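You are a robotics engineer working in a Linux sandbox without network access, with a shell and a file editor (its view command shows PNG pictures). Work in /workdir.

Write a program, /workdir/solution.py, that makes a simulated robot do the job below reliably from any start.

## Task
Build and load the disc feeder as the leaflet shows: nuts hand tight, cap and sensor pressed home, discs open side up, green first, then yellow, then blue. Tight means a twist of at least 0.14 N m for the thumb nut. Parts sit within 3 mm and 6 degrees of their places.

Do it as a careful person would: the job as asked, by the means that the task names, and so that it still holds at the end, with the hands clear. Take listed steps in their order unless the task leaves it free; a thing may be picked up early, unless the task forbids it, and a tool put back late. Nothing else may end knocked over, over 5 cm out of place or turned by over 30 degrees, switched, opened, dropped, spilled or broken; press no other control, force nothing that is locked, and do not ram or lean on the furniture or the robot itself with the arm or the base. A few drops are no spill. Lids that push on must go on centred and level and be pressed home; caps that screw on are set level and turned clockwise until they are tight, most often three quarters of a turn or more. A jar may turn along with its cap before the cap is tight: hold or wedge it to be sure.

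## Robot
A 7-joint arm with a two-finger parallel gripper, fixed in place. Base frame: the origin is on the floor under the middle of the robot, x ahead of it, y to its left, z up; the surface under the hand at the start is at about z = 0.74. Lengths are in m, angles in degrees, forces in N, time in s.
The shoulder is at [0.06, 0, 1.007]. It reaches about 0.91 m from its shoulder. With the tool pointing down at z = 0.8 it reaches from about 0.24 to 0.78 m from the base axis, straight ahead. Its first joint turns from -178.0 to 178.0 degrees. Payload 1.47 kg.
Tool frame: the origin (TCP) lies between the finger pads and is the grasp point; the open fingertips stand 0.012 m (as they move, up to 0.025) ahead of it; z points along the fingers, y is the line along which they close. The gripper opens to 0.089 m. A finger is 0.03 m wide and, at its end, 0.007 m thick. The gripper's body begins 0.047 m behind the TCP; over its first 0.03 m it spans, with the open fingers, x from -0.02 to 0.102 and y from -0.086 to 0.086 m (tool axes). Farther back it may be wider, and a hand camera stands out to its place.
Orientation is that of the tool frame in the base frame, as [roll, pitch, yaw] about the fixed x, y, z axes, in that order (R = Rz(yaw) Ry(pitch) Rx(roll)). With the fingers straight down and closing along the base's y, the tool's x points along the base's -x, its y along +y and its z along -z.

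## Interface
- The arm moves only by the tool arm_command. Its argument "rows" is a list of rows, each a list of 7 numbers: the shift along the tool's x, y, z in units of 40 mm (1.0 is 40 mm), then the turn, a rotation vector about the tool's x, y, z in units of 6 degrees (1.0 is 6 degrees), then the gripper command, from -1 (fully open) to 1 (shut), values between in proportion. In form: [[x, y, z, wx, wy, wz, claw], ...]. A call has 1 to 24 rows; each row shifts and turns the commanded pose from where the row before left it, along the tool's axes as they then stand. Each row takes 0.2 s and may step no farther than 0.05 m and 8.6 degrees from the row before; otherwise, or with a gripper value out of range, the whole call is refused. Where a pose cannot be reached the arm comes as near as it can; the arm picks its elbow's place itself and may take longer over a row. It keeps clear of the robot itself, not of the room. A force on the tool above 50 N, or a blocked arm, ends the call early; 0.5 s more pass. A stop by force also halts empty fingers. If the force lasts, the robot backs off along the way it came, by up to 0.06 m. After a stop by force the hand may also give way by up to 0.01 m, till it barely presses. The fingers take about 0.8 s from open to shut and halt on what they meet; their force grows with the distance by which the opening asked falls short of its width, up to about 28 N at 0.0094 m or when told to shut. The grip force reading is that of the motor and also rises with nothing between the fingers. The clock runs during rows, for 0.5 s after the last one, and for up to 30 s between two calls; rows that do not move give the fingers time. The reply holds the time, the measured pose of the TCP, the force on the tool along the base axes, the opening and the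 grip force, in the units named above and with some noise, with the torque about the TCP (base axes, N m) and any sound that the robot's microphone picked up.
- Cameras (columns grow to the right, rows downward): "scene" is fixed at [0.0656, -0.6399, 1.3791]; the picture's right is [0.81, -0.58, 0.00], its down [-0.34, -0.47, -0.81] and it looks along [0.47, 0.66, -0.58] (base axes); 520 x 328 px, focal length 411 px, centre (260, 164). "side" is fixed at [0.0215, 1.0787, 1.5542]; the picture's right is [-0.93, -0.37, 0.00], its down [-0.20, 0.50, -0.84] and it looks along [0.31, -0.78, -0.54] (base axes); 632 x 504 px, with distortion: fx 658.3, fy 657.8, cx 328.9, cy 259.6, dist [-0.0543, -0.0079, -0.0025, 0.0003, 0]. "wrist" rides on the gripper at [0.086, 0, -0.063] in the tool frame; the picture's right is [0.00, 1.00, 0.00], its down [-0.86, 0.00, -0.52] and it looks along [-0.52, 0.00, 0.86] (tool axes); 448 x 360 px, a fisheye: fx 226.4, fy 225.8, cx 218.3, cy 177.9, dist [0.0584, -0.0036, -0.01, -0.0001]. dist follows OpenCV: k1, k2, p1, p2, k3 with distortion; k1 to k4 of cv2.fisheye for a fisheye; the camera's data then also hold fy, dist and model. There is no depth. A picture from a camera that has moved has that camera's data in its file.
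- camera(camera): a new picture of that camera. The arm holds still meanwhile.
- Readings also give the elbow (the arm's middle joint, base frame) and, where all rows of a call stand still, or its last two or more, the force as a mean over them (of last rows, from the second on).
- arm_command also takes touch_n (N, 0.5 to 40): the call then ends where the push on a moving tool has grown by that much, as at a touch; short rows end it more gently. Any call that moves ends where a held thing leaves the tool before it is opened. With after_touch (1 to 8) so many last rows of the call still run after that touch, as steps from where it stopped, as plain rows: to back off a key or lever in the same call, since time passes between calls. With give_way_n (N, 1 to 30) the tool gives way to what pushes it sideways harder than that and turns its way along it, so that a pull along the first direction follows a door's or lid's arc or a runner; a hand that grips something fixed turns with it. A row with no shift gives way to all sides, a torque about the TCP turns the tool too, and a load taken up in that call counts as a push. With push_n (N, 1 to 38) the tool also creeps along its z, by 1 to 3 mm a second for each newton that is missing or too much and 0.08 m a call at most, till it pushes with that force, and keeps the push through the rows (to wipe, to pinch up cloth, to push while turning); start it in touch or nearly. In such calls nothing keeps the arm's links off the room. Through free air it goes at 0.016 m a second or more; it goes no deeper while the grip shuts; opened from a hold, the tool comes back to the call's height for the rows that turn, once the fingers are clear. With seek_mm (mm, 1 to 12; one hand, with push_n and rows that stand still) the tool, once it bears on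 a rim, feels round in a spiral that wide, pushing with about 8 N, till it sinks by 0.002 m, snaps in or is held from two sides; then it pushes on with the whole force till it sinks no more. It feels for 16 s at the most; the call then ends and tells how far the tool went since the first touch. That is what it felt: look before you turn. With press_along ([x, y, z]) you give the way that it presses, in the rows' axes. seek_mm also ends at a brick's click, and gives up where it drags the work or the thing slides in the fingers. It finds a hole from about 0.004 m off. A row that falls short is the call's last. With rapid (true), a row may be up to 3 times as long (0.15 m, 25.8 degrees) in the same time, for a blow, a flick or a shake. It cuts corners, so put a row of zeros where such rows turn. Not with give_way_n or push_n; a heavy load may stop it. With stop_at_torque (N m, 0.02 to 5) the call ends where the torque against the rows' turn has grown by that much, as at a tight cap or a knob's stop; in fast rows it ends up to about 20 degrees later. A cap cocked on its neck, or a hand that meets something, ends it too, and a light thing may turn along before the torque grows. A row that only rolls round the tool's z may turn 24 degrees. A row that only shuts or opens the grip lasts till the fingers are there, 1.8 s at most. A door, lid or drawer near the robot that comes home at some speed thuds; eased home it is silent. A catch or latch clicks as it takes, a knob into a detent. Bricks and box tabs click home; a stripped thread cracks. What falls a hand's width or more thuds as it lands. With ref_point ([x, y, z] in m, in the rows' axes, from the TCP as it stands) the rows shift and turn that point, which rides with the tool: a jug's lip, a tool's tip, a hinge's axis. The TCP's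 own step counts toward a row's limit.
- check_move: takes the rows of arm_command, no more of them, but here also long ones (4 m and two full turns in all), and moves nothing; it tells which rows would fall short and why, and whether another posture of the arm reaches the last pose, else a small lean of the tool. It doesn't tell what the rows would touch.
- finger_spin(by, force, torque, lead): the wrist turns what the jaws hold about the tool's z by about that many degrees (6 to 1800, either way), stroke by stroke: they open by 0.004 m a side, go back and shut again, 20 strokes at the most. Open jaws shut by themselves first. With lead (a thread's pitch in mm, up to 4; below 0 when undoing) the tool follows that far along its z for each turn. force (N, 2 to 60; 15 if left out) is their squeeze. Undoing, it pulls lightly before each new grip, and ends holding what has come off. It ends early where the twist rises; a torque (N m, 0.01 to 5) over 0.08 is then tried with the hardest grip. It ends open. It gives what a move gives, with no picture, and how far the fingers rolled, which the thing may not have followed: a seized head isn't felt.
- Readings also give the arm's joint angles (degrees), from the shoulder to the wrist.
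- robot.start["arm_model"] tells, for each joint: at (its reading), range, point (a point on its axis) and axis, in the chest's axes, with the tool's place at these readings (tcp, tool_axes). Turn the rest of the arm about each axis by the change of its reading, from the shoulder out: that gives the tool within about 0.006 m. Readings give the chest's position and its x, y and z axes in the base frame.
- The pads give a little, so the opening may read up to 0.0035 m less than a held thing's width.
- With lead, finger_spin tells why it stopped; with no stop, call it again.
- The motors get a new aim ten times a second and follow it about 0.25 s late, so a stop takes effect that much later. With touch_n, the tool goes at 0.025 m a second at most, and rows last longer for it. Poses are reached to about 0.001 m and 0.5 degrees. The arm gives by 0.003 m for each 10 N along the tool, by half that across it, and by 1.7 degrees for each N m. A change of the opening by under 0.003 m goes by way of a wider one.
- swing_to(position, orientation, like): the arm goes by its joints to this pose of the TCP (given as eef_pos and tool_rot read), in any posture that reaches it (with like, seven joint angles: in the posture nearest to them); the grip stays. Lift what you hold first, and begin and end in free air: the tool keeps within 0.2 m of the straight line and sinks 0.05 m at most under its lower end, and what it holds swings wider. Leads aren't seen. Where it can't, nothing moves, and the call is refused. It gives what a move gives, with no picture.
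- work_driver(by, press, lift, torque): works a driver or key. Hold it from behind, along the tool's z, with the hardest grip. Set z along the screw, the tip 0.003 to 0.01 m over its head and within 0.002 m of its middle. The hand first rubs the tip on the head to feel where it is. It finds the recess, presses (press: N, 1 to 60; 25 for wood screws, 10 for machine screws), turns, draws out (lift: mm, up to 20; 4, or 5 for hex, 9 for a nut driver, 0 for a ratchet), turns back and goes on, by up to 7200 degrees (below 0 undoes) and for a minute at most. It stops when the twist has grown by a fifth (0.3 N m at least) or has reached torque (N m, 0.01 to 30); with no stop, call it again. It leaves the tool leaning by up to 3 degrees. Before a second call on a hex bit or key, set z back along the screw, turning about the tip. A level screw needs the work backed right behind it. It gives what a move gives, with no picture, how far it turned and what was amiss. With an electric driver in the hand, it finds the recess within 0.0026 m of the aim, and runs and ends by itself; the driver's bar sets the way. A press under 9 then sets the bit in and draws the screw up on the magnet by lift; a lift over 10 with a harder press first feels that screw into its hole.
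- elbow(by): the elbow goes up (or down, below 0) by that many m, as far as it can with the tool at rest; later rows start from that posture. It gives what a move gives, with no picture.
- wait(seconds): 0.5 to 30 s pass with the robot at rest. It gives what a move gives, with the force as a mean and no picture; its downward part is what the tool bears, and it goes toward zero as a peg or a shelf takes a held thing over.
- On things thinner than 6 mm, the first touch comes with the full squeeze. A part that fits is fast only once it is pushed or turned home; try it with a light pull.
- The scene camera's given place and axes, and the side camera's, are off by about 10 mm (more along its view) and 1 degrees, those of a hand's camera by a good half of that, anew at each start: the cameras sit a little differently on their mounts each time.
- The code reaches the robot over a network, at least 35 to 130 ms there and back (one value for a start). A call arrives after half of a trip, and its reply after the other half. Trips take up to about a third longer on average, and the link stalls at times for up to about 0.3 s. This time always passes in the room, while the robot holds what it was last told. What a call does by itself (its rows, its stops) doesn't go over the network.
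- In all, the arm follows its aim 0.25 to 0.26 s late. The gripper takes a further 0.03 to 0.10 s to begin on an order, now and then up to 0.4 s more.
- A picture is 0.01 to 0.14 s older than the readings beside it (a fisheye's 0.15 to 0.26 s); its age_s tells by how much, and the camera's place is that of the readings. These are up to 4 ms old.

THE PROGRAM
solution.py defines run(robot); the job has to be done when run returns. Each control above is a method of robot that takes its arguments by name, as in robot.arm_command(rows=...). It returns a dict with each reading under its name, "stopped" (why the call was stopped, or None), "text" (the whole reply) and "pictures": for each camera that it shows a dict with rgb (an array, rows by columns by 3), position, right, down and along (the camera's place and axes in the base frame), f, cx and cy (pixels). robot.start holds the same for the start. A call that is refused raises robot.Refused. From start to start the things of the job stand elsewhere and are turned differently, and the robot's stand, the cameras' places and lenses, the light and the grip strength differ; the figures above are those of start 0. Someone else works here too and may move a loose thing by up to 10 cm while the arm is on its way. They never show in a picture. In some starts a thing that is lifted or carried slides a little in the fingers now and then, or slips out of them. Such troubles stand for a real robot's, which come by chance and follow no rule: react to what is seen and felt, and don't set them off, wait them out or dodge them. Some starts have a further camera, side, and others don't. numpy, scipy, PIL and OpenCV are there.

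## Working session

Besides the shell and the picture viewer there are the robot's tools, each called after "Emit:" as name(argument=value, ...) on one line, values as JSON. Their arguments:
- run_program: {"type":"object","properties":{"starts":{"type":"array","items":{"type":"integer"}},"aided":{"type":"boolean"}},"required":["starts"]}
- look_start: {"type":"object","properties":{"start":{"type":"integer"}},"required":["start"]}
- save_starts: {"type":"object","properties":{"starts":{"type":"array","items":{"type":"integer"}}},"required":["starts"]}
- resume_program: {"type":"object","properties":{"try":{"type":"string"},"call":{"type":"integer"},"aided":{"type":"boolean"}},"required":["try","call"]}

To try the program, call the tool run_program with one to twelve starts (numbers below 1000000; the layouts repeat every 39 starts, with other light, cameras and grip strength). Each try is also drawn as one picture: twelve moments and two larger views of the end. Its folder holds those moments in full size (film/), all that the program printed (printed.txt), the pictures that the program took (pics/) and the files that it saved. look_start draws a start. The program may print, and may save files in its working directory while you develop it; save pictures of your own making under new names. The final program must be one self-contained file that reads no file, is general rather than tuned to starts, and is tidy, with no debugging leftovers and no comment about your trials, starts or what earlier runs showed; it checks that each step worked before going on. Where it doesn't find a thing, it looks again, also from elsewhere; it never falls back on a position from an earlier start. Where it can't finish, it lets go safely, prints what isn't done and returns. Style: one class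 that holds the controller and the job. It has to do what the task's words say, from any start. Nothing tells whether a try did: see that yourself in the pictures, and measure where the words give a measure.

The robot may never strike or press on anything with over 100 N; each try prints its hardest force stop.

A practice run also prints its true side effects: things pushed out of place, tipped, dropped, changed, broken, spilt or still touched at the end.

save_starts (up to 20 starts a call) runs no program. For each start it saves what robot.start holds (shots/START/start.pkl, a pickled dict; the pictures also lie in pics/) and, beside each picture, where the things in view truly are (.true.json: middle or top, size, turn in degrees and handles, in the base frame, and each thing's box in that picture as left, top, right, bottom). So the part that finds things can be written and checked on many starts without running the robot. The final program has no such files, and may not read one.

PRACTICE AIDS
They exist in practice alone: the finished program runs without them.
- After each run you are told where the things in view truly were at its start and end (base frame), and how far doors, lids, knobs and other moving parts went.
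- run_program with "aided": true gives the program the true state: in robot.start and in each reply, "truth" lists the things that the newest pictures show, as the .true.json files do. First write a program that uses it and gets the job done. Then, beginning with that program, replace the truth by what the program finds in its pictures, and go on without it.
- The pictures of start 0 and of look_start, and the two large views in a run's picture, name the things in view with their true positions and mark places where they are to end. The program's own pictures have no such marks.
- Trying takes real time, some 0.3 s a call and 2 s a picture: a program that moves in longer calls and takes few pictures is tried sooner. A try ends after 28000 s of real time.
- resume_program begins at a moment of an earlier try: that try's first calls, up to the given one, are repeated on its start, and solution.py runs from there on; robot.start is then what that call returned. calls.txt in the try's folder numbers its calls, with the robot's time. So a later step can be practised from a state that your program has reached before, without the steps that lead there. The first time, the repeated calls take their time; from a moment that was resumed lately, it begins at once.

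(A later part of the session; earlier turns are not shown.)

View /workdir/tmp/a.png

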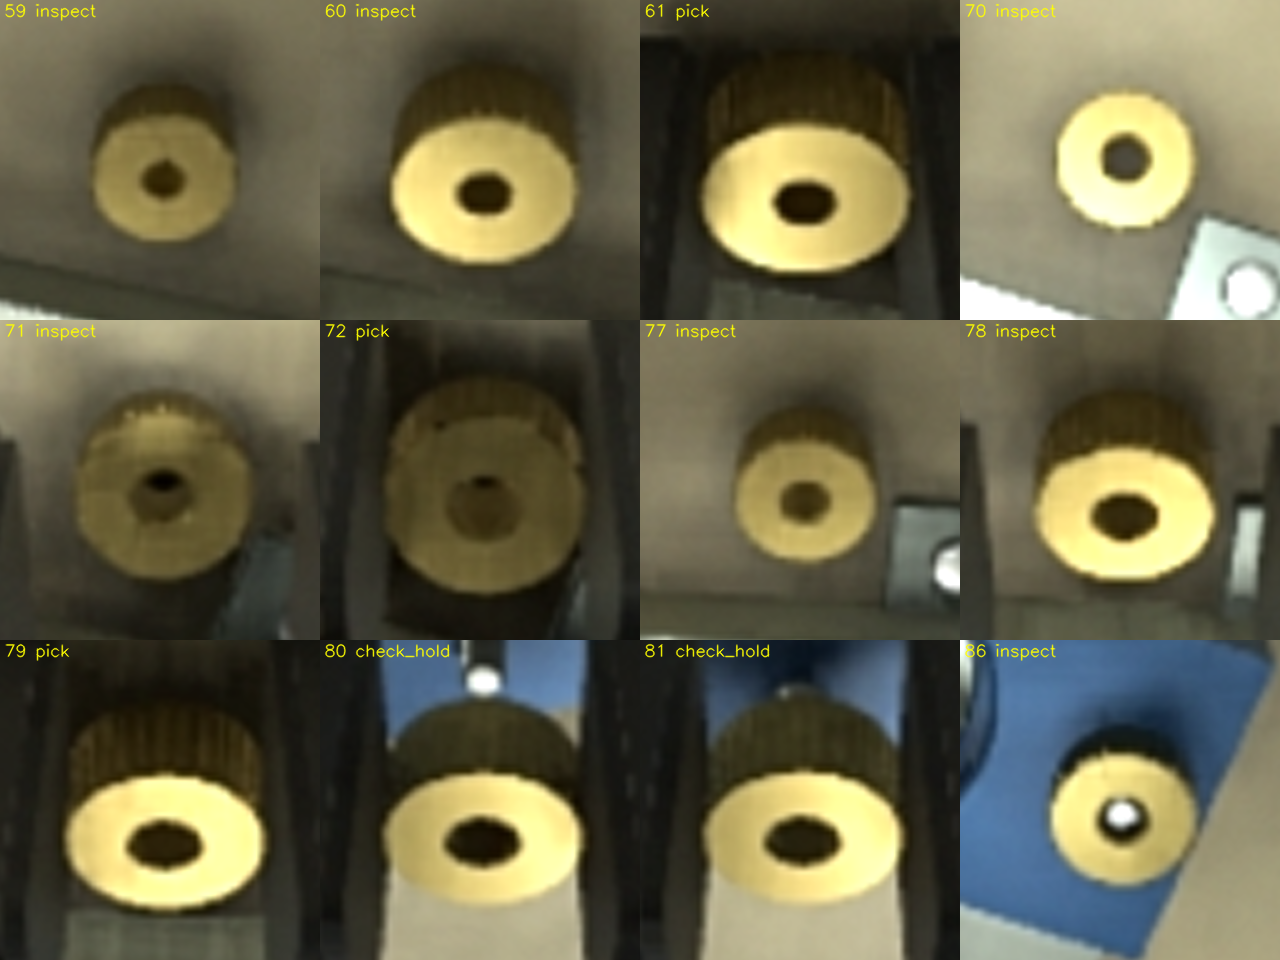

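```bash
cd /workdir; sed -n 1,92p dev/src/2_shapes.py | grep -n "def peg" -A14; sed -n '/^def match_edges/,/^def calibrate/p' dev/src/3_vision.py | head -110; grep -n "def blot_factor" -A22 dev/src/*.py | cut -d- -f3-
```

```text
49:def peg(x, y, radius, z0, z1, bore=0, rims=None):
50-    """An upright cylinder. Its rims, as (radius, z), are its edges."""
51-    rims = [(r, z) for r in (radius, bore) if r for z in (z0, z1)] if rims is None else rims
52-    return solid(frame((x, y, (z0 + z1) / 2)), (radius, radius, (z1 - z0) / 2), True, bore,
53-                 np.vstack([NO_EDGES] + [circle(x, y, r, z) for r, z in rims]))
54-
55-
56-def rod(x0, x1, z, radius):
57-    return solid(frame(((x0 + x1) / 2, 0, z), (0, 90, 0)), (radius, radius, (x1 - x0) / 2), True, 0, NO_EDGES)
58-
59-
60-def surface_of(part, spacing):
61-    """Points all over a solid."""
62-    cube = np.stack(np.meshgrid(*[np.linspace(-1, 1, int(2 * h / spacing) + 2) for h in part.half]), -1)
63-    cube = cube[np.abs(cube).max(-1) == 1]
def match_edges(view, model, pose, screens, reach):
    """Looks for the model's visible edges in the picture, up to reach pixels to either side.

    Returns the edge points (camera frame), their normals in the picture, how far along these the edge
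    was found, and its sharpness.
    """
    to_camera = inverse(view.pose) @ pose
    eye = inverse(to_camera)[:3, 3]
    edges = outline_from(model, eye)
    points = apply(to_camera, edges[:, :3])
    pixels, inside = project(view, points)
    along = project(view, points + edges[:, 3:] @ to_camera[:3, :3].T)[0] - pixels
    scale = np.linalg.norm(along, axis=1)
    keep = np.flatnonzero(inside & (scale > 0.25 * view.focal[0] / np.linalg.norm(points, axis=1)))
    keep = keep[~hides(model, edges[keep, :3], eye)]
    keep = keep[in_sight(view, apply(pose, edges[keep, :3]), screens)]
    if len(keep) < 6:
        return None
    points, pixels, along = points[keep], pixels[keep], along[keep] / scale[keep, None]
    normal = along[:, ::-1] * (-1, 1)

    pairs = cKDTree(pixels).query_pairs(3.0, output_type='ndarray')
    pairs = np.vstack([pairs, pairs[:, ::-1]])
    aside = np.abs(((pixels[pairs[:, 1]] - pixels[pairs[:, 0]]) * normal[pairs[:, 0]]).sum(1))
    crowded = np.zeros(len(keep), bool)
    crowded[pairs[(aside > 0.7) & (aside < 2.3), 0]] = True

    steps = np.arange(-reach - 1, reach + 1.01, 0.5)
    grid = (pixels[:, None, None] + normal[:, None, None] * steps[:, None, None]
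            + along[:, None, None] * np.array([-1, 0, 1])[:, None])
    strip = sample(view, grid)
    profile, steps = strip.mean(2), steps[2:-2]
    slope = np.linalg.norm(profile[:, 2:] - profile[:, :-2], axis=2)
    lengthwise = np.linalg.norm(strip[:, 2:-2, 2] - strip[:, 2:-2, 0], axis=2)
    before, here, after = slope[:, :-2], slope[:, 1:-1], slope[:, 2:]
    peaks = np.maximum(here - 0.6 * lengthwise, 0) * ((here > before) & (here >= after))
    best = np.arange(len(keep)), np.argmax(peaks * np.exp(-(steps / reach) ** 2), axis=1)
    bend = np.minimum(before[best] - 2 * here[best] + after[best], -1e-6)
    offset = steps[best[1]] + np.clip(0.25 * (before[best] - after[best]) / bend, -0.5, 0.5)
    length = np.minimum(scale[keep], 1.5)
    contrast = peaks[best] / (6 + 0.1 * np.linalg.norm(profile[:, 2:-2][best], axis=1))
    return SimpleNamespace(points=points, normal=normal, offset=offset, weight=length * np.where(crowded, 0.1, 1),
                           length=length * np.where(crowded, 0.5, 1),
                           sharpness=np.minimum(contrast * (3 if model.clear else 1), 1))


def fit(model, start, views, slack, screens=(), reaches=(4, 2.5, 1.5, 1.5), pivot=None, mount_slack=None):
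    """Moves a model from start until its edges lie on those in the views.

    slack tells how far it may be off along and about the axes of the pivot, or else its own. With
    mount_slack the hand camera's place on the hand is fitted too, and the views are corrected.
    Returns the pose, the share of the visible edges that were found (support), and the length of the
    edges found less that of those missed (merit).
    """
    stiffness = np.diag(1 / np.r_[slack, np.full(6, 1e-4) if mount_slack is None else mount_slack] ** 2)
    cameras = [view.pose for view in views]
    pivot = start if pivot is None else pivot
    change, result = np.zeros(12), SimpleNamespace(pose=start, support=0.0, merit=0.0)
    for reach in reaches:
        rows = []
        for view in views:
            found = match_edges(view, model, result.pose, list(screens), reach)
            if found is None:
                continue
            pixels = project(view, found.points)[0]
            pull = np.stack([((project(view, found.points + 0.1 * axis)[0] - pixels) * found.normal).sum(1) * 10
                             for axis in np.eye(3)], axis=1)
            to_pivot = inverse(frame(result.pose[:3, 3] - start[:3, 3]) @ pivot) @ view.pose
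            local = pull @ to_pivot[:3, :3].T
            slope = np.c_[local, np.radians(np.cross(apply(to_pivot, found.points), local)),
                          -pull, -np.radians(np.cross(found.points, pull))]
            rows.append((slope, found.offset, found.weight, found.length, found.sharpness))
        if not rows:
            return SimpleNamespace(pose=start, support=0.0, merit=0.0)
        slope, offset, weight, length, sharp = map(np.concatenate, zip(*rows))
        step = np.zeros(12)
        for _ in range(8):
            miss = offset - slope @ step
            trust = weight * sharp ** 2 / (1 + (4 * miss / reach) ** 2)
            step = np.linalg.solve(slope.T @ (slope * trust[:, None]) + stiffness,
                                   slope.T @ (trust * offset) - stiffness @ change)
        change += step
        match = np.minimum(2 * sharp, 1) * np.exp(-(miss / 0.7) ** 2)
        result = SimpleNamespace(pose=pivot @ frame(change[:3], change[3:6]) @ inverse(pivot) @ start,
                                 support=np.average(match, weights=weight), merit=(match - 0.3) @ length / len(views))
        if mount_slack is not None:
            for view, camera in zip(views, cameras):
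                view.pose = camera @ frame(change[6:9], change[9:])
    return result


def fit_widely(model, pose, views, screens):
    """The best fit of a big thing that stands flat, from several starts round a pose."""
    for _ in range(2):
        best = max((fit(model, pose @ frame(5 * shift), views, (5, 5, 0.1, 0.1, 0.1, 2), screens, (4, 2.5, 1.5))
                    for shift in SHIFTS), key=lambda found: found.support)
        pose = best.pose
    return best


def colours(view, points, screens=()):
    """The log colours of those points (base frame) that the view shows."""
    pixels, inside = project(view, apply(inverse(view.pose), points))
    inside &= in_sight(view, points, list(screens))
    return np.log(np.maximum(sample(view, pixels), 0) + 10)[inside]


def painter(bench, paint):
    """A function that rates log colours by how like the paint they are.

dev/src/3_vision.py:185:def blot_factor(model, pose, views, screens):
    """Over 1 where the model's blots are seen to be dark in the views, and under 1 where they are not."""
    evidence = 0
    for view, (place, *rings) in product(views, model.blots):
        eye = apply(inverse(pose @ place), view.pose[:3, 3])
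        inner, outer = (colours(view, apply(pose @ place, ring), screens).max(1) for ring in rings)
        if min(len(inner), len(outer)) > 10:
            facing = np.clip(4 * eye[2] / np.linalg.norm(eye) - 1, 0, 1)
            evidence += facing * np.clip((np.median(outer) - np.median(inner)) / 0.08 - 1.5, -1, 1)
    return np.exp(0.8 * evidence / np.sqrt(len(views)))
```

```bash
cd /workdir; wc -l dev/src/*; cat dev/src/5_plan*
```

```text
   84 dev/src/1_geometry.py
  230 dev/src/2_shapes.py
  194 dev/src/3_vision.py
  173 dev/src/4_search.py
  281 dev/src/5_plan.py
  789 dev/src/6_job.py
 1751 total

# ---------------------------------------------------------------------------------------------- parts

QUARTER_TURNS = [frame(turn=turn) for turn in Rotation.create_group('O').as_rotvec(degrees=True) if turn.any()]


def kind(model, core, paint, grips, goal, entry, fall=0, period=0, centre_x=0, least=0.2, reversible=False,
         snaps=False, pinches=None):
    """Describes a part.

    core is the half size of its main body and period the turn after which it fits again (0: round).
    goal is its place on the feeder, fall how far above that it is let go, and entry how far above that
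    again it first meets the feeder. The grips (x, yaw, width, height of the fingertips) serve to fit it,
    the pinches (point, axis, width) to stand it upright. Its rests are the directions that may point up
    when it lies flat, and its twins the turns that leave it looking much the same.
    """
    core, middle, axes = np.array(core, float), np.array([centre_x, 0, core[2]]), np.eye(3)
    flats, attitudes, turns = np.r_[axes, -axes], DIRECTIONS, QUARTER_TURNS
    if not period:
        axes = np.array([level(0, 0, 0, yaw)[:3, 0] for yaw in range(0, 180, 15)] + [(0, 0, 1)])
        attitudes = np.array([frame(turn=(0, lean, 0))[:3, 2] for lean in range(0, 91 if reversible else 181, 15)])
        flats = attitudes[::6]
        turns = [frame(turn=turn) for turn in [(180, 0, 0), *90 * axes[:-1:2], *-90 * axes[:-1:2]] if not reversible]
    widths = 2 * np.linalg.norm(axes * core, axis=1)
    rests = np.r_[axes, -axes]
    heights = np.linalg.norm(rests * core, axis=1)
    footing = np.array([core[np.abs(up) < 0.01].min() if period or abs(up[2]) > 0.5 else core[2] for up in rests])
    return SimpleNamespace(
        model=model, middle=middle, core=core, paint=paint, grips=grips, goal=level(*goal), entry=entry, fall=fall,
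        period=period, flats=flats, attitudes=attitudes,
        least=least, reversible=reversible, snaps=snaps, rests=rests, heights=heights,
        tipping=np.degrees(np.arctan2(footing, heights)), steps=1 - (np.abs(rests) if reversible else rests)[:, 2],
        pinches=[(middle, axis, width) for axis, width in zip(axes, widths) if width < 70] if pinches is None else pinches,
        twins=[about(middle, turn) for turn in turns if np.abs(np.linalg.norm(turn[:3, :3] * core, axis=1) - core).max() < 1.5],
        corners=np.r_[spread_over(model.edges[:, :3], 250), model.skin[:80]])


def nut(y):
    return kind(NUT, (11, 11, 6), ((-0.1, 0.04, -0.29), (0.8, 0.12, 0.16)), [(0, 0, 22, 2.5)], (STUD_X, y, 57), 8,
                reversible=True)


def disc(paint, layer):
    return kind(DISC, (20, 20, 12), paint, [(0, 0, 40, 11), (0, 0, 40, 14.5)], (STUD_X, 0, 14 + 24 * layer), 9, 104 - 24 * layer)


PARTS = {
    'pusher': kind(PUSHER, (33, 21, 12), ((0.45, -0.06, 0.11), (0.25, 0.12, 0.12)), 
                   [(0, 0, 42, 11), (0, 0, 42, 14.5), (15, 0, 42, 12), (-15, 0, 42, 12)], (-1.9, 0, 14), 27, period=360, least=0.28),
    'cylinder': kind(CYLINDER, (35, 12, 12), ((-0.9, -0.11, 0.22), (0.55, 0.2, 0.25)), [(-7.2, 0, 21, 4)],
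                     (POST_X + 56.5, 0, 30), 18, period=360, centre_x=-7.2, least=0.13,
                     pinches=[((-7.2, 0, 12), frame(turn=(roll, 0, 0))[:3, 1], 21) for roll in range(0, 180, 10)]),
    'sensor': kind(SENSOR, (16, 10, 17), ((-0.3, 0.52, -0.37), (0.7, 0.25, 0.38)), [(0, 90, 32, 14), (0, 0, 20, 14)],
                   (125.1, 46.17, 14), 8, period=360, snaps=True),
    'bridge': kind(BRIDGE, (29, 63, 8), ((-0.35, -0.42, 0.5), (0.6, 0.22, 0.22)), [(0, 90, 58, 3)],
                   (STUD_X, 0, 41), 24, period=180,
                   pinches=[((0, y, 8), (1, 0, 0), 58) for y in (-30, 0, 30)]
                   + [((0, y, 8), (0, 0, 1), 16) for y in (-45, 45)] + [((0, y, 11), (0, 1, 0), 41) for y in (-42.6, 42.6)]),
    'cap': kind(CAP, (8, 8, 7.3), ((0.1, 0.02, -0.8), (0.6, 0.14, 0.38)), [(6, 0, 16, 3)],
                (POST_X, 0, 46), 10, snaps=True),
    'first nut': nut(-STUD_Y),
    'second nut': nut(STUD_Y),
    'tube': kind(TUBE, (25, 25, 40), None, [(0, 0, 50, 48)], (STUD_X, 0, 47), 10, least=0.14, reversible=True),
    'green disc': disc(((-0.3, -0.6, -0.22), (0.6, 0.33, 0.27)), 0),
    'yellow disc': disc(((0.08, 0.09, -0.55), (0.6, 0.14, 0.33)), 1),
    'blue disc': disc(((-0.26, -0.35, 0.58), (0.6, 0.25, 0.25)), 2),
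}
PAPER = ((0.1, -0.03, 0.13), (0.6, 0.12, 0.13))


def plain_pose(part, pose):
    """The simplest of the poses that a part's symmetry makes equal."""
    if part.reversible and pose[2, 2] < 0:
        pose = pose @ about(part.middle, frame(turn=(180, 0, 0)))
    if not part.period and 3 < lean_of(pose) < 177:
        pose = pose @ level(0, 0, 0, np.degrees(np.arctan2(pose[2, 1], pose[2, 0])))
    return pose


def laid_flat(part, pose, ground):
    """The part turned about its middle onto the nearest of its rests, and set on the ground."""
    rest, middle = np.argmax(part.rests @ pose[2, :3]), apply(pose, part.middle)
    pose = about(middle, righting(pose[:3, :3] @ part.rests[rest])) @ pose
    return raised(pose, ground(middle) + part.heights[rest] - middle[2])


# ------------------------------------------------------------------------------------------------ arm

SHOULDER = np.array([60, 0, 1007.0])
OPEN = 88.8
JOINT_AXES = np.array([(0, 0, 1), (0, 1, 0)] * 3 + [(0, 0, 1)])
JOINT_POINTS = SHOULDER + [(0, 0, 0), (0, 0, 0), (0, 0, 293), (52.5, 0, 293), (-25, 0, 635.5), (-25, 0, 635.5),
                           (-101, 0, 732.5)]
JOINT_RANGE = (-172, -113, -172, 5, -172, -92, -172), (172, 115, 172, 179, 172, 175, 172)


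def hand(position, yaw, tilt=0.0):
    """The tool pointing down with its camera toward yaw, and its fingers tilted that way."""
    return level(*position, yaw) @ frame(turn=(180, 0, 0)) @ frame(turn=(0, tilt, 0))


def azimuth(position):
    return np.degrees(np.arctan2(position[1] - SHOULDER[1], position[0] - SHOULDER[0]))


def radius_of(position):
    return np.hypot(position[0] - SHOULDER[0], position[1] - SHOULDER[1])


def twist_of(tool):
    """The turn of the wrist: 0 with the camera on the side away from the robot."""
    return wrap(np.degrees(np.arctan2(tool[0, 1], -tool[1, 1])) - azimuth(tool[:3, 3]))


def wrist_of(tool):
    twist = np.radians(twist_of(tool))
    return apply(tool, (-76 * np.cos(twist), -76 * np.sin(twist), -247))


def stretch(tool):
    """The distance from the shoulder to the wrist."""
    x, y, z = apply(inverse(tool), SHOULDER)
    return np.hypot(np.hypot(x, y) - 76, z + 247)


def posture(tool):
    """About the joint angles that reach a pose with the elbow up."""
    wrist = wrist_of(tool)
    span = np.clip(np.linalg.norm(wrist - SHOULDER), 60, 648)
    upper = 79.8 - np.degrees(np.arcsin((wrist - SHOULDER)[2] / span) + np.arccos((span - 34700 / span) / 595.4))
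    elbow = 203 - np.degrees(np.arccos((211966 - span ** 2) / 209104))
    tilt = np.degrees(np.arctan2(tool[:3, 2] @ level(0, 0, 0, azimuth(wrist))[:3, 0], -tool[2, 2]))
    return np.array([azimuth(wrist), upper, 0, elbow, 0, 180 - upper - elbow - tilt, -twist_of(tool)])


def forward(angles):
    """The tool's pose at these joint angles, and how it shifts and turns for a degree of each."""
    chain, points, axes = np.eye(4), [], []
    for point, axis, angle in zip(JOINT_POINTS, JOINT_AXES, angles):
        points.append(apply(chain, point))
        axes.append(chain[:3, :3] @ axis)
        chain = chain @ about(point, frame(turn=axis * angle))
    tool = chain @ level(*JOINT_POINTS[-1] + (0, 0, 150), 180)
    return tool, np.c_[np.radians(np.cross(axes, tool[:3, 3] - points)), axes].T


def solve(tool, like, rounds=30):
    """Joint angles near the given ones that bring the tool to a pose, and by how much they miss it."""
    angles, weights = np.array(like, float), np.array([1, 1, 1, 5, 5, 5])
    for left in range(rounds, -1, -1):
        pose, slope = forward(angles)
        miss, slope = np.r_[(tool - pose)[:3, 3], turn_of(tool @ inverse(pose))] * weights, slope * weights[:, None]
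        if not left or np.linalg.norm(miss) < 0.05:
            return angles, np.linalg.norm(miss)
        step = slope.T @ np.linalg.solve(slope @ slope.T + 0.5 * np.eye(6), miss)
        angles = np.clip(angles + step / max(np.abs(step).max() / 20, 1), *JOINT_RANGE)


def room_to_mast(tool):
    """How many degrees the arm could turn on to the left before it met the mast on the robot's stand."""
    return np.interp(radius_of(tool[:3, 3]), (300, 400), (108, 113.5)) - azimuth(wrist_of(tool))


def in_reach(tool, margin=0):
    """Whether the arm gets there, with the margin neither stretched nor folded."""
    radius, (heading, _, _, elbow, _, wrist, roll) = radius_of(tool[:3, 3]), posture(tool)
    return (stretch(tool) < 646 - margin and elbow < 178 - margin / 3 and wrist > margin - 85
            and radius_of(wrist_of(tool)) > 98 + margin and abs(heading - azimuth(tool[:3, 3])) < 60
            and abs(roll) < np.clip(radius / 2.5, 60, 155) - margin and room_to_mast(tool) > margin / 5)


def hull(tool, *gaps):
    """Points all over the hand, with the fingers at these openings, and over the end of the forearm."""
    wrist = wrist_of(tool)
    span = np.linalg.norm(wrist - SHOULDER)
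    slope = np.arcsin((SHOULDER - wrist)[2] / span) + np.arccos(min((span + 34400 / span) / 702, 1))
    forearm = level(*wrist, azimuth(wrist)) @ frame(turn=(0, np.degrees(slope), 0))
    return np.vstack([apply(tool, fingers(round(gap)).skin) for gap in gaps]
                     + [apply(tool, PALM.skin), apply(forearm, FOREARM.skin)])


def line(start, end, step):
    """Poses, a row apart, straight from start to end."""
    change = inverse(start) @ end
    count = int(max(np.linalg.norm(change[:3, 3]) / step, np.linalg.norm(turn_of(change)) / 7.5)) + 1
    return [start @ frame(change[:3, 3] * share, turn_of(change) * share)
            for share in np.arange(1, count + 1) / count]


def arc(first, last, pull, swerve):
    """A way round the robot's axis between two sets of joint angles, pulled in and aside at its middle.

    Returns poses close together, each with joint angles that are near it.
    """
    ends = np.array([(azimuth(p), radius_of(p), p[2]) for p in (forward(angles)[0][:3, 3] for angles in (first, last))])
    count, way = int(np.abs((last - first) / (1, 1.5, 3, 1.5, 3, 3, 3)).max() + np.hypot(pull, swerve) / 4) + 2, []
    for share in np.linspace(0, 1, count):
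        bulge = np.sin(np.pi * share) * np.array([swerve / 10, -pull, 0])
        heading, radius, z = ends[0] + (ends[1] - ends[0]) * share + bulge
        angles = first + (last - first) * share
        angles[0] += heading - azimuth(forward(angles)[0][:3, 3])
        pose = forward(angles)[0]
        pose[:3, 3] = apply(level(*SHOULDER[:2], 0, heading), (radius, 0, z))
        way.append((pose, angles))
    return way


def bends(track):
    """The fewest of a list of joint angles such that going straight from one to the next keeps near all."""
    spread = (np.array(track) - track[0]) * (9, 9, 5, 7, 4, 4, 2)
    share = np.clip(spread @ spread[-1] / (spread[-1] @ spread[-1] + 1e-9), 0, 1)
    aside = np.linalg.norm(spread - share[:, None] * spread[-1], axis=1)
    worst = aside.argmax()
    return [track[-1]] if aside[worst] < 4 else bends(track[:worst + 1]) + bends(track[worst:])


# ---------------------------------------------------------------------------------------------- grips

RELEASES = np.array([hand((0, 0, 0), 0, tilt) @ frame(turn=(roll, 0, 0))
                     for tilt in np.arange(-35, 61, 2.5) for roll in (0, -15, 15, -30, 30, -40, 40)])


@lru_cache(None)
def hand_depths(width):
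    """How far below the TCP the hand reaches in each of the releases, as it lets go of this width."""
    site = frame((550, 0, 780))
    return np.array([780 - hull(site @ tool, width, width + 10)[:, 2].min() for tool in RELEASES])


def plan_release(part, in_hand, width):
    """How to lean the hand so that the part, let go, comes to rest nearest to upright.

    Returns the cost of that, and the tool's pose over a spot at the origin.
    """
    ups = RELEASES[:, 2, :3]
    nearness = ups @ in_hand[:3, :3] @ part.rests.T
    rest, lean = nearness.argmax(1), np.degrees(np.arccos(np.minimum(nearness.max(1), 1)))
    middle = apply(in_hand, part.middle)
    depth = np.maximum(-(ups @ apply(in_hand, part.corners).T).min(1), hand_depths(round(width)) + 1.5)
    fall = depth + ups @ middle - part.heights[rest]
    cost = (60 * part.steps[rest] + fall + fall ** 2 / 10 + 8 * (lean / part.tipping[rest]) + 5 * np.abs(ups[:, 1])
            + 200 * (lean > 0.7 * part.tipping[rest]) + 2 * np.abs(ups[:, 0]))
    best = cost.argmin()
    return cost[best], frame((*-apply(RELEASES[best], middle)[:2], depth[best])) @ RELEASES[best]


def fitting_grips(part):
    """The grips from above by which a part can be fitted, as (cost, its pose in the hand, width)."""
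    return [(4 * rank, inverse(level(0, 0, 0, yaw + turn) @ hand((x, 0, height + fingertip(width)), flip)), width)
            for rank, (x, yaw, width, height) in enumerate(part.grips) for flip in (0, 180)
            for turn in ((0,) if part.period else range(0, 360 - 180 * (x == 0), 15))]


def righting_grips(part, place, floor):
    """Grips on a part as it lies, as (cost, its pose in the hand, width), the most useful first."""
    grips, weight = [], apply(place, part.middle)
    for (point, axis, width), side in product(part.pinches, (1, -1)):
        x, y, z = side * place[:3, :3] @ axis
        if abs(z) > 0.6:
            continue
        point = apply(place, point)
        across = level(*point, np.degrees(np.arctan2(-x, y))) @ frame(turn=(np.degrees(np.arcsin(z)), 0, 0))
        for tilt, shift in product((-32, -20, -10, 0, 10, 20, 28, 36, 44, 52, 60), (0, -5, 5, -10, 10)):
            leaning = across @ hand((0, 0, 0), 0, tilt)
            tips = apply(leaning, [(shift + a, b * (width / 2 + 10), 0) for a in (-15, 15) for b in (-1, 1)])
            deepest = min((tips[:, 2].min() - floor - 1.3) / -leaning[2, 2], 14)
            for depth in np.arange(deepest, 0.5, -4):
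                tool = leaning @ frame((shift, 0, depth - fingertip(width)))
                if in_reach(tool, 6):
                    in_hand = inverse(tool) @ place
                    insecurity = 1.2 * max(10 - depth, 0) + abs(shift) / 3 + np.hypot(*(point - weight)[:2]) / 3
                    strain = abs(tilt) / 15 + abs(twist_of(tool)) / 30 + 12 * abs(z)
                    grips.append((plan_release(part, in_hand, width)[0] + insecurity + strain, in_hand, width))
    return sorted(grips, key=lambda grip: grip[0])


def way_in(part, in_hand, width):
    """How far back along its fingers the hand must be for their tips to clear the part."""
    points = apply(in_hand, part.corners)
    return fingertip(width) - points[np.abs(points[:, 0]) < 40, 2].min() + 10
```

```bash
cd /workdir; sed -n 1,420p dev/src/6_job*
```

```text
# ------------------------------------------------------------------------------------------------ job

STRAY = 2.1  # The lowest disc is put right if it is seen to lie this far off its place.


class Assembler:
    """Controls the arm and does the job.

    A LookupError tells of a mishap after which a step is tried again. A RuntimeError ends the job.
    """

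    def __init__(self, robot):
        self.robot = robot
        self.reading = robot.start
        self.aim = self.tool  # the commanded pose
        self.opening = OPEN  # the commanded opening
        self.mount = MOUNT  # the hand camera's pose on the tool
        self.feeder = None
        self.bench_colour = None
        self.leaflet = []  # as (model, pose), like the furniture
        self.furniture = []
        self.places = {}  # the pose of each part
        self.left = list(PARTS)  # the parts still to be fitted; the first is in work
        self.views = []  # close views of the part in work as it now lies
        self.misses = []  # tool poses at which a grip on it has failed
        self.fast = False  # whether it is known to be fastened, or needs no fastening
        self.held, self.in_hand, self.width = None, None, None

    # The state of things

    @property
    def tool(self):
        turn = Rotation.from_euler('xyz', self.reading['tool_rot'], degrees=True).as_rotvec(degrees=True)
        return frame(1000 * np.array(self.reading['eef_pos']), turn)

    @property
    def gap(self):
        return 1000 * self.reading['finger_gap']

    @property
    def bench(self):
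        return self.feeder[2, 3]

    def loose_parts(self):
        """The parts that lie about, as (model, pose)."""
        return [(PARTS[name].model, pose) for name, pose in self.places.items() if name in self.left[1:]]

    def things(self, but=None, leaflet=True):
        """What stands on the bench, as (model, pose)."""
        parts = [(PARTS[name].model, pose) for name, pose in self.places.items() if name not in (but, self.held)]
        return self.furniture + parts + (self.leaflet if leaflet else [])

    def ground(self, but):
        """A function that gives the height of what a part would lie on."""
        return skyline(self.things(but, leaflet=False), self.bench)

    def is_sunk(self, name, pose):
        """Whether a part at this pose would reach into the bench or into another thing."""
        points = apply(pose, PARTS[name].corners)
        return min(points[:, 2].min() - self.bench, clearance(points, self.things(but=name), 0)) < -4

    def is_over_seat(self, name):
        return name in self.places and distance(self.places[name], self.feeder @ PARTS[name].goal) < 25

    # Moving

    def move(self, poses, **options):
        """Sends the tool through the poses, a row each. Only a move by feel may stop early."""
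        claw = float(np.clip(1 - 2 * self.opening / OPEN, -1, 1))
        for first in range(0, len(poses), 24):
            batch = [self.aim] + poses[first:first + 24]
            steps = [inverse(a) @ b for a, b in zip(batch, batch[1:])]
            rows = [np.r_[step[:3, 3] / 40, turn_of(step) / 6, claw].round(6).tolist() for step in steps]
            self.reading = self.robot.arm_command(rows=rows, **options)
            error = inverse(self.tool) @ batch[-1]
            early = self.reading['stopped'] or np.linalg.norm(np.r_[error[:3, 3], 2 * turn_of(error)]) > 10
            self.aim = self.tool if early or 'push_n' in options else batch[-1]
            if early and not options:
                raise LookupError(self.reading['stopped'] or 'the arm fell short')
            if early:
                return

    def set_fingers(self, opening):
        self.opening = min(opening, OPEN)
        self.move([self.aim] * 2)

    def swing(self, pose, like=None):
        """Goes to a pose by the joints, which is more exact than going by rows."""
        like = self.reading['joint angles'] if like is None else like.tolist()
        angles = Rotation.from_matrix(pose[:3, :3]).as_euler('xyz', degrees=True)
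        try:
            self.reading = self.robot.swing_to(position=(pose[:3, 3] / 1000).tolist(), orientation=angles.tolist(),
                                               like=like)
        except self.robot.Refused:
            return self.move(line(self.aim, pose, 10))
        self.aim = self.tool if self.reading['stopped'] else pose
        if self.reading['stopped'] or np.linalg.norm(self.reading['contact_force']) > 6:
            raise LookupError(self.reading['stopped'] or 'the hand touched something')

    def press(self, rows, shift=(0, 0, 0), **options):
        """Pushes straight down for so many rows, in which the tool may also shift."""
        poses = [frame(np.multiply(shift, row / rows)) @ self.aim for row in range(1, rows + 1)]
        self.move(poses, press_along=(-self.aim[2, :3]).tolist(), **options)

    def cloud(self, tool):
        """Points all over the hand and what it holds."""
        cargo = [apply(tool @ self.in_hand, PARTS[self.held].corners)] if self.held else []
        return np.vstack([hull(tool, self.gap), *cargo])

    def is_free(self, tool):
        """Whether the hand at this pose is well clear of everything."""
        cloud = self.cloud(tool)
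        return min(clearance(cloud, self.things(), 26), cloud[:, 2].min() - self.bench) > 25 and room_to_mast(tool) > 1

    def travel(self, end, lowest=0):
        """Goes to a pose over and round everything, no higher than need be or than lowest asks."""
        first, last = solve(self.aim, self.reading['joint angles'])[0], solve(end, posture(end))[0]
        near = skyline(self.things(leaflet=False), self.bench + lowest, 18)
        astray = skyline(self.loose_parts(), self.bench, 110)  # Loose parts may have been moved.
        skylines = (lambda points: np.maximum(near(points), astray(points) - 5), near,
                    skyline(self.things(), self.bench + lowest, 18), skyline(self.things(), self.bench, 12))
        detours = sorted(product((0, 50, -50, 100, -100, 170, 250), (0, 55, -55)), key=np.linalg.norm)
        for top_near, detour in product(skylines, detours):
            poses, likes = zip(*arc(first, last, *detour))
            if min(map(room_to_mast, poses)) < min(room_to_mast(self.aim), room_to_mast(end), 1) - 1:
                continue
            clouds = [self.cloud(pose) for pose in poses]
            along = np.cumsum([0] + [distance(a, b) + 1 for a, b in zip(poses, poses[1:])])
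            own = np.array([pose[2, 3] for pose in poses])
            heights = own + [(top_near(cloud) - cloud[:, 2]).max() + (24 if self.held else 12) for cloud in clouds]
            floor = np.r_[own[0], own[1:-1] * (not self.held), own[-1]]
            lifts = (np.maximum(heights, floor) - 0.7 * np.abs(along[:, None] - along)).max(1) - own
            needed = min(clearance(clouds[k], self.leaflet, 12) for k in (0, -1)) - 2
            if all(clearance(cloud + (0, 0, lift), self.leaflet, 12) > needed for cloud, lift in zip(clouds, lifts)):
                way = [(raised(pose, lift), like) for pose, lift, like in zip(poses, lifts, likes)]
                way = ([(pose, first) for pose in line(self.aim, way[0][0], 12)] + way
                       + [(pose, last) for pose in line(way[-1][0], end, 12)])
                track = [solve(pose, like, 5) for pose, like in way]
                if all(miss < 8 or self.is_free(forward(angles)[0]) for angles, miss in track):
                    for angles in bends([first, *(angles for angles, _ in track), last])[:-1]:
                        self.swing(forward(angles)[0], angles)
                    return self.swing(end, last)
        raise LookupError('there is no clear way for the hand')

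    # Looking

    def look(self):
        self.reading = self.robot.wait(seconds=0.5)
        view = make_view(self.robot.camera(camera='wrist')['pictures']['wrist'], self.tool, self.gap)
        view.pose = view.tool @ self.mount
        return view

    def hover(self, tool, lowest):
        """Opens the empty hand and takes it as near to a pose as reach and room allow, elbow up."""
        tool = about(SHOULDER, level(0, 0, 0, min(room_to_mast(tool) - 2, 0))) @ tool
        outward = level(0, 0, 0, azimuth(tool[:3, 3]))[:3, 0]
        for shift, lift in sorted(product(range(-450, 300, 15), range(0, 240, 20)), key=lambda way: np.hypot(*way)):
            pose = frame(outward * shift + (0, 0, lift)) @ tool
            if in_reach(pose, 5) and clearance(hull(pose, self.gap, OPEN), self.things(), 13) > 12:
                if solve(pose, posture(pose))[1] < 0.5:
                    self.travel(pose, lowest)
                    return self.set_fingers(OPEN) if self.opening < OPEN else None
        raise LookupError('there is no room for the hand')

    def look_from(self, eye, tilt, twist=0, back=0):
        """A view from a point or from so far behind it, or else from where the hand gets to."""
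        try:
            self.hover(hand(eye, azimuth(eye) + twist, tilt) @ frame(-apply(MOUNT, (0, 0, back))), 150)
        except LookupError as mishap:
            self.recover(mishap)
        return self.look()

    def survey(self):
        """Views of the whole work place."""
        return [self.look_from(apply(self.feeder, (x, y, 390)), tilt)
                for side, y, tilt in ((1, 30, 8), (-1, 120, 36)) for x in side * np.arange(-360, 361, 180)]

    def find_feeder(self):
        """Finds the feeder and calibrates the hand camera on it. Returns a survey."""
        views = [make_view(picture, self.tool if name == 'wrist' else None, self.gap)
                 for name, picture in self.robot.start['pictures'].items()]
        self.move(line(self.aim, raised(self.aim, max(1090 - self.aim[2, 3], 0)), 30))
        for tilt in (20, 40, None):
            self.feeder = max((search(FEEDER, 17, [view], level(350, 0, 740), (450, 650), np.arange(0, 360, 3),
                                      cell=3.5)[0] for view in views), key=lambda sighting: sighting[0])[1]
            views = self.survey()
            if self.calibrate(views):
                return views
            if tilt:
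                views = [self.look_from(apply(level(*SHOULDER, angle), (450, 0, 160)), tilt) for angle in range(-90, 91, 30)]
        raise RuntimeError('the feeder was not found')

    def calibrate(self, views):
        feeder = calibrate(views, self.feeder)
        if feeder is not None:
            self.feeder, self.mount = feeder, inverse(views[0].tool) @ views[0].pose
        return feeder is not None

    def find_furniture(self, views):
        feet = search(LEAFLET_FOOT, 2, views, self.feeder @ level(0, 230, 0), (280, 180), np.arange(-36, 37, 2),
                      painter(self.bench_colour, PAPER), cell=3, count=5)
        found = max((fit(LEAFLET, foot @ level(0, 96.5, 0), views, (20, 10, 0.1, 0.1, 0.1, 2), reaches=(8, 5, 3, 2))
                     for _, foot in feet), key=lambda result: result.support)
        self.note('leaflet', found.support, (inverse(self.feeder) @ found.pose)[:3, 3])
        self.leaflet = [(LEAFLET, found.pose)] if found.support > 0.3 else []
        self.furniture = [(FEEDER, self.feeder)]
        for model, count in ((DEEP_TRAY, 1), (TRAY, 3)):
            for score, pose in search(model, model.high[2], views, self.feeder, (620, 240), np.arange(-90, 90, 2.5),
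                                      screens=self.leaflet, cell=4, count=count):
                if score > 0.77 and all(distance(pose, other) > 150 for _, other in self.furniture):
                    self.furniture.append((model, fit_widely(model, pose, views, self.leaflet).pose))

    def follow_trays(self, views):
        """Corrects the places of the trays that the views show: they are loose and may have shifted."""
        for k, (model, pose) in list(enumerate(self.furniture))[1:]:
            old = fit(model, pose, views, np.full(6, 0.01), self.leaflet, reaches=(1.5,))
            new = fit_widely(model, pose, views, self.leaflet)
            self.note('tray', k, old.support, new.support, new.merit, distance(pose, new.pose))
            if new.merit > 40 and new.support > old.support + 0.15:
                self.furniture[k] = model, new.pose

    def explore(self):
        """Finds the feeder, the furniture and the parts."""
        views = self.find_feeder()
        ring = [(x, y, 0) for x in range(-200, 201, 8) for y in range(-130, 131, 8) if abs(x) > 170 or abs(y) > 95]
        self.bench_colour = np.median(np.vstack([colours(view, apply(self.feeder, ring)) for view in views]), axis=0)
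        self.find_furniture(views)
        close = [self.look_from(apply(self.feeder, (x, -20, 20)), tilt, twist, 235)
                 for x, twist, tilt in ((0, -90, 0), (-40, 0, 20), (50, 0, -5), (0, 90, 0))]
        if not self.calibrate(views + close):
            raise RuntimeError('the feeder could not be measured')
        self.find_furniture(views)
        for name in sorted(PARTS, key=lambda name: PARTS[name].reversible):
            for pose in self.spot_upright(name, views):
                self.places[name] = pose

    def spot_upright(self, name, views):
        """Searches a survey for a part that stands upright. Returns a list with its pose, or an empty one."""
        part, others, ground, found = PARTS[name], self.things(but=name), self.ground(name), []
        top = 14 if part.model is CYLINDER else 2 * part.core[2]
        for score, pose in search(part.model, top, views, self.feeder @ level(0, 30, 2), (540, 340),
                                  np.arange(0, part.period or 1, 4), painter(self.bench_colour, part.paint),
                                  self.leaflet, count=4):
            pose = raised(pose, ground(pose[:3, 3]) - pose[2, 3])
            if score > 0.28 and pose[2, 3] < self.bench + 15 and clearance(apply(pose, [(0, 0, 9)]), others, 4) > 3:
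                best = max((fit(part.model, pose @ level(0, 0, 0, turn), views, (3, 3, 0.5, 0.1, 0.1, 3), others,
                                reaches=(3, 2, 1.5)) for turn in ((-2, 0, 2) if part.period else (0,))),
                           key=lambda result: result.support)
                found.append((score * best.support, best.pose))
        self.note('spot', name, np.array([rating for rating, _ in found]))
        rating, pose = max(found, key=lambda result: result[0], default=(0, None))
        return [pose] if rating > part.least else []

    def credit(self, name, pose, views):
        """How far the colours in the views speak for a part at this pose."""
        part, others = PARTS[name], self.things(but=name)
        colour = likeness(part.model, pose, views, painter(self.bench_colour, part.paint), others)
        return np.sqrt(colour) * (not self.is_sunk(name, pose))

    def spot_fallen(self, name, views, centres):
        """Searches tiles for a part that lies any way up. Returns poses, the likeliest first."""
        part, others, paint = PARTS[name], self.things(but=name), painter(self.bench_colour, PARTS[name].paint)
        rummage = rummager(part.model, part.middle, views, paint, self.ground(name), others)
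        tiles = sorted(((rummage(centre, part.flats, 2) + [(0, None)], centre) for centre in centres),
                       key=lambda tile: -tile[0][0][0])
        sightings = [sighting for found, _ in tiles[:8] for sighting in found[:-1]]
        sightings += [sighting for _, centre in tiles[:4] for sighting in rummage(centre, part.attitudes, 4)]
        results = [fit(part.model, pose, views, (4, 4, 4, 8, 8, 8), others, (5, 3, 2, 1.5), frame(apply(pose, part.middle)))
                   for _, pose in sightings]
        return [found.pose for found in sorted(results, key=lambda found: -found.merit * self.credit(name, found.pose, views))]

    def search_near(self, name, pose):
        """Looks from all sides for a part near a pose. Notes its place and tells whether it did."""
        model, seat, middle = PARTS[name].model, self.feeder @ PARTS[name].goal, np.r_[pose[:2, 3], self.bench + 20]
        views = [self.look_from(middle, tilt, twist, 260) for twist, tilt in ((-120, 0), (0, 0), (0, 35), (120, 0))]
        self.follow_trays(views)
        tiles = [middle[:2] + TILE * np.array(step) for step in product(range(-2, 3), repeat=2)]
        guesses = self.spot_fallen(name, views, tiles)[:3] + ([seat] if distance(pose, seat) < 40 else [])
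        results = [self.settle(name, guess, views) for guess in guesses]
        self.note('fallen', name, [(round(f.support, 2), round(f.merit / len(model.edges), 2), round(self.credit(name, f.pose, views), 2), apply(f.pose, PARTS[name].middle).round(), round(lean_of(f.pose))) for f in results])
        for found in sorted(results, key=lambda found: -found.merit * self.credit(name, found.pose, views))[:1]:
            if found.support > 0.42 and found.merit > 0.055 * len(model.edges) and self.credit(name, found.pose, views) > 0.25:
                self.places[name], self.views = found.pose, views
                return True
        return False

    def find(self, name):
        """Searches for a part that isn't where it was: first near there, then all over the bench."""
        if name in self.places and self.search_near(name, self.places.pop(name)):
            return
        views, tried = self.survey(), []
        tiles = [self.feeder[:2, 3] + TILE * np.array(step) for step in product(range(-11, 12), repeat=2)]
        tiles = [centre for centre in tiles if (np.abs(apply(inverse(self.feeder), (*centre, 0))[:2] - (0, 50)) < (560, 350)).all()]
        for guess in self.spot_upright(name, views) + self.spot_fallen(name, views, tiles):
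            if len(tried) < 4 and all(distance(guess, other) > 80 for other in tried):
                tried.append(guess)
                if self.search_near(name, guess):
                    return
        raise RuntimeError(f'the {name} was not found')

    def settle(self, name, guess, views):
        """The best fit of a part near a guess, flat on the ground if that fits and the right way round."""
        part, others, ground = PARTS[name], self.things(but=name), self.ground(name)

        def lay(start):
            flat, free = (fit(part.model, pose, views, slack, others, (5, 3, 2, 1.5), frame(apply(pose, part.middle)))
                          for pose, slack in ((laid_flat(part, start, ground), (4, 4, 0.3, 0.1, 0.1, 5)),
                                              (start, (4, 4, 3, 4, 4, 5))))
            propped = np.ptp(ground(apply(free.pose, part.corners))) > 2 or abs(lean_of(free.pose) - lean_of(flat.pose)) > 11
            higher = abs(apply(free.pose, part.middle)[2] - apply(flat.pose, part.middle)[2]) > 2.5
            found = free if free.support > flat.support + (0.07 if propped else 0.2 if higher else 1) else flat
            found.merit *= blot_factor(part.model, found.pose, views, others) * (not self.is_sunk(name, found.pose))
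            return found

        def shuffle(start, step):
            return max((lay(frame(step * shift) @ start) for shift in SHIFTS), key=lambda found: found.merit)

        best = shuffle(plain_pose(part, shuffle(guess, 5).pose), 1.5)
        rivals = sorted((lay(best.pose @ twin) for twin in part.twins), key=lambda found: -found.merit)
        rival = max((shuffle(found.pose, 2) for found in rivals[:3]), key=lambda found: found.merit, default=best)
        self.note('settle', name, best.support, best.merit, 'rival', rival.support, rival.merit, 'lean', lean_of(best.pose), lean_of(rival.pose), (best.pose - guess)[:3, 3])
        best = rival if rival.merit > best.merit + (0.25 if part.model.blots else 0.05) * abs(best.merit) else best
        best.pose = plain_pose(part, best.pose)
        return best

    def inspect(self, name):
        """Looks at a loose part from where the hand is, and corrects its place."""
        model = PARTS[name].model
        self.views.append(self.look())
        pose = self.settle(name, self.places[name], self.views).pose
        newest = fit(model, pose, self.views[-1:], np.full(6, 0.01), self.things(but=name), reaches=(1.5,))
        self.note('newest', newest.support)
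        if newest.support < 0.33:
            raise LookupError(f'the {name} is not where it was')
        self.places[name] = pose

    def is_home(self, name):
        """Looks whether a part sits in its place on the feeder."""
        part, goal = PARTS[name], self.feeder @ PARTS[name].goal
        if part.model is DISC:
            return self.is_loaded(name)
        for twist in (None, -70, 70):
            view = self.look() if twist is None else self.look_from(apply(goal, part.middle), 0, twist, 200)
            found = fit(part.model, goal, [view], (0.5, 0.5, 3, 1, 1, 1), self.things(but=name))
            error = np.r_[(inverse(goal) @ found.pose)[:3, 3], lean_of(found.pose)]
            self.note('home', name, found.support, error)
            if found.support > 0.35 and (np.abs(error) < (2, 2, 3, 4)).all():
                self.places[name] = goal
                return True
        return False

    def is_loaded(self, name):
        """Looks down the tube whether a disc lies on its layer, open side up, and notes where."""
        goal = self.feeder @ PARTS[name].goal
        screens = [(model, pose) for model, pose in self.things(but=name) if not model.clear]
        for height in (232, 250, 275):
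            view = self.look_from(apply(self.feeder, (STUD_X, 0, height)), 10)
            found = max((fit(DISC, goal @ frame((x, 0, 0)), [view], (2, 1, 3, 1, 1, 1), screens)
                         for x in range(-9, 10, 3)), key=lambda found: found.support)
            self.note('home', name, found.support, (inverse(goal) @ found.pose)[:3, 3], lean_of(found.pose))
            if found.support > 0.48 and abs(found.pose[2, 3] - goal[2, 3]) < 6 and lean_of(found.pose) < 4:
                self.places[name] = level(*found.pose[:2, 3], goal[2, 3])
                return True
        return False

    # Planning

    def rate(self, name, pose, in_hand, width, spares):
        """How well the hand fits round a part at a pose, and by how much it best opens there.

        Returns None where it doesn't fit or can't get.
        """
        part, others, tool = PARTS[name], self.things(but=name), pose @ inverse(in_hand)
        back = tool @ frame((0, 0, -way_in(part, in_hand, width)))
        doubt = sum(np.linalg.norm((tool - miss)[:3, 3]) < 7 and abs(tool[:3, 1] @ miss[:3, 1]) > 0.92
                    for miss in self.misses)
        if doubt > 1 or not (in_reach(tool) and in_reach(back) and in_reach(raised(tool, 70))):
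            return None
        options = []
        for spare in spares:
            gap = min(width + spare, OPEN)
            points, opened = hull(tool, width, gap), hull(tool, gap)
            if points[:, 2].min() > self.bench + 1 and clearance(np.r_[points, hull(back, gap)], others, 2) > 1:
                room = min(clearance(opened, [(part.model, pose)], 9), clearance(points + (0, 0, 7), others, 9))
                options += [(room + spare / 50, spare)] if room > 1.5 else []
        if not options:
            return None
        room, spare = max(options)
        angles, miss = solve(tool, posture(tool))
        if miss > 0.5:
            return None
        strain = np.abs(angles[2::2]) @ (1, 0.5, 0.5) / 15 + max(stretch(tool) - 620, 0) / 10
        seen = in_sight(SimpleNamespace(pose=back @ MOUNT, tool=None), apply(pose, part.corners[::8]), others).mean()
        return room - strain + 8 * seen - 8 * (doubt + 1), spare

    def plan_grip(self, name):
        """The best grip on a loose part, as its pose in the hand, the width and the spare opening, or None."""
        part, place, spares = PARTS[name], self.places[name], (7, 12, 20)
        floor = min(self.ground(name)(apply(place, part.middle)), apply(place, part.corners)[:, 2].min() + 0.5)
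        for fitting in (True, False) if lean_of(place) < 20 else (False,):
            best, choice = -np.inf, None
            for cost, in_hand, width in fitting_grips(part) if fitting else righting_grips(part, place, floor):
                rating = self.rate(name, place, in_hand, width, spares) if 20 - cost > best else None
                if rating and 2 * rating[0] - cost > best:
                    if not fitting or self.plan_goal(name, in_hand, width) is not None:
                        best, choice = 2 * rating[0] - cost, (in_hand, width, rating[1])
            if choice:
                return choice
        return None

    def plan_drag(self, name):
        """The tool's pose with its shut fingers on top of a part, and a shift that draws it into the open."""
        points, others = apply(self.places[name], PARTS[name].corners), self.things(but=name)
        top = points[points[:, 2] > points[:, 2].max() - 0.6]
        spots = sorted(top, key=lambda spot: np.linalg.norm(spot - top.mean(0)))[::len(top) // 4 + 1]
        shifts = [apply(level(0, 0, 0, heading), (25, 0, 0)) for heading in range(0, 360, 20)]
        shifts = [shift for shift in shifts
                  if all(clearance(points + share * shift + (0, 0, 2), others, 1) > -0.5 for share in (0.3, 0.6, 1))]
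        shifts.sort(key=lambda shift: -clearance(points + shift + (0, 0, 6), others, 60))
```

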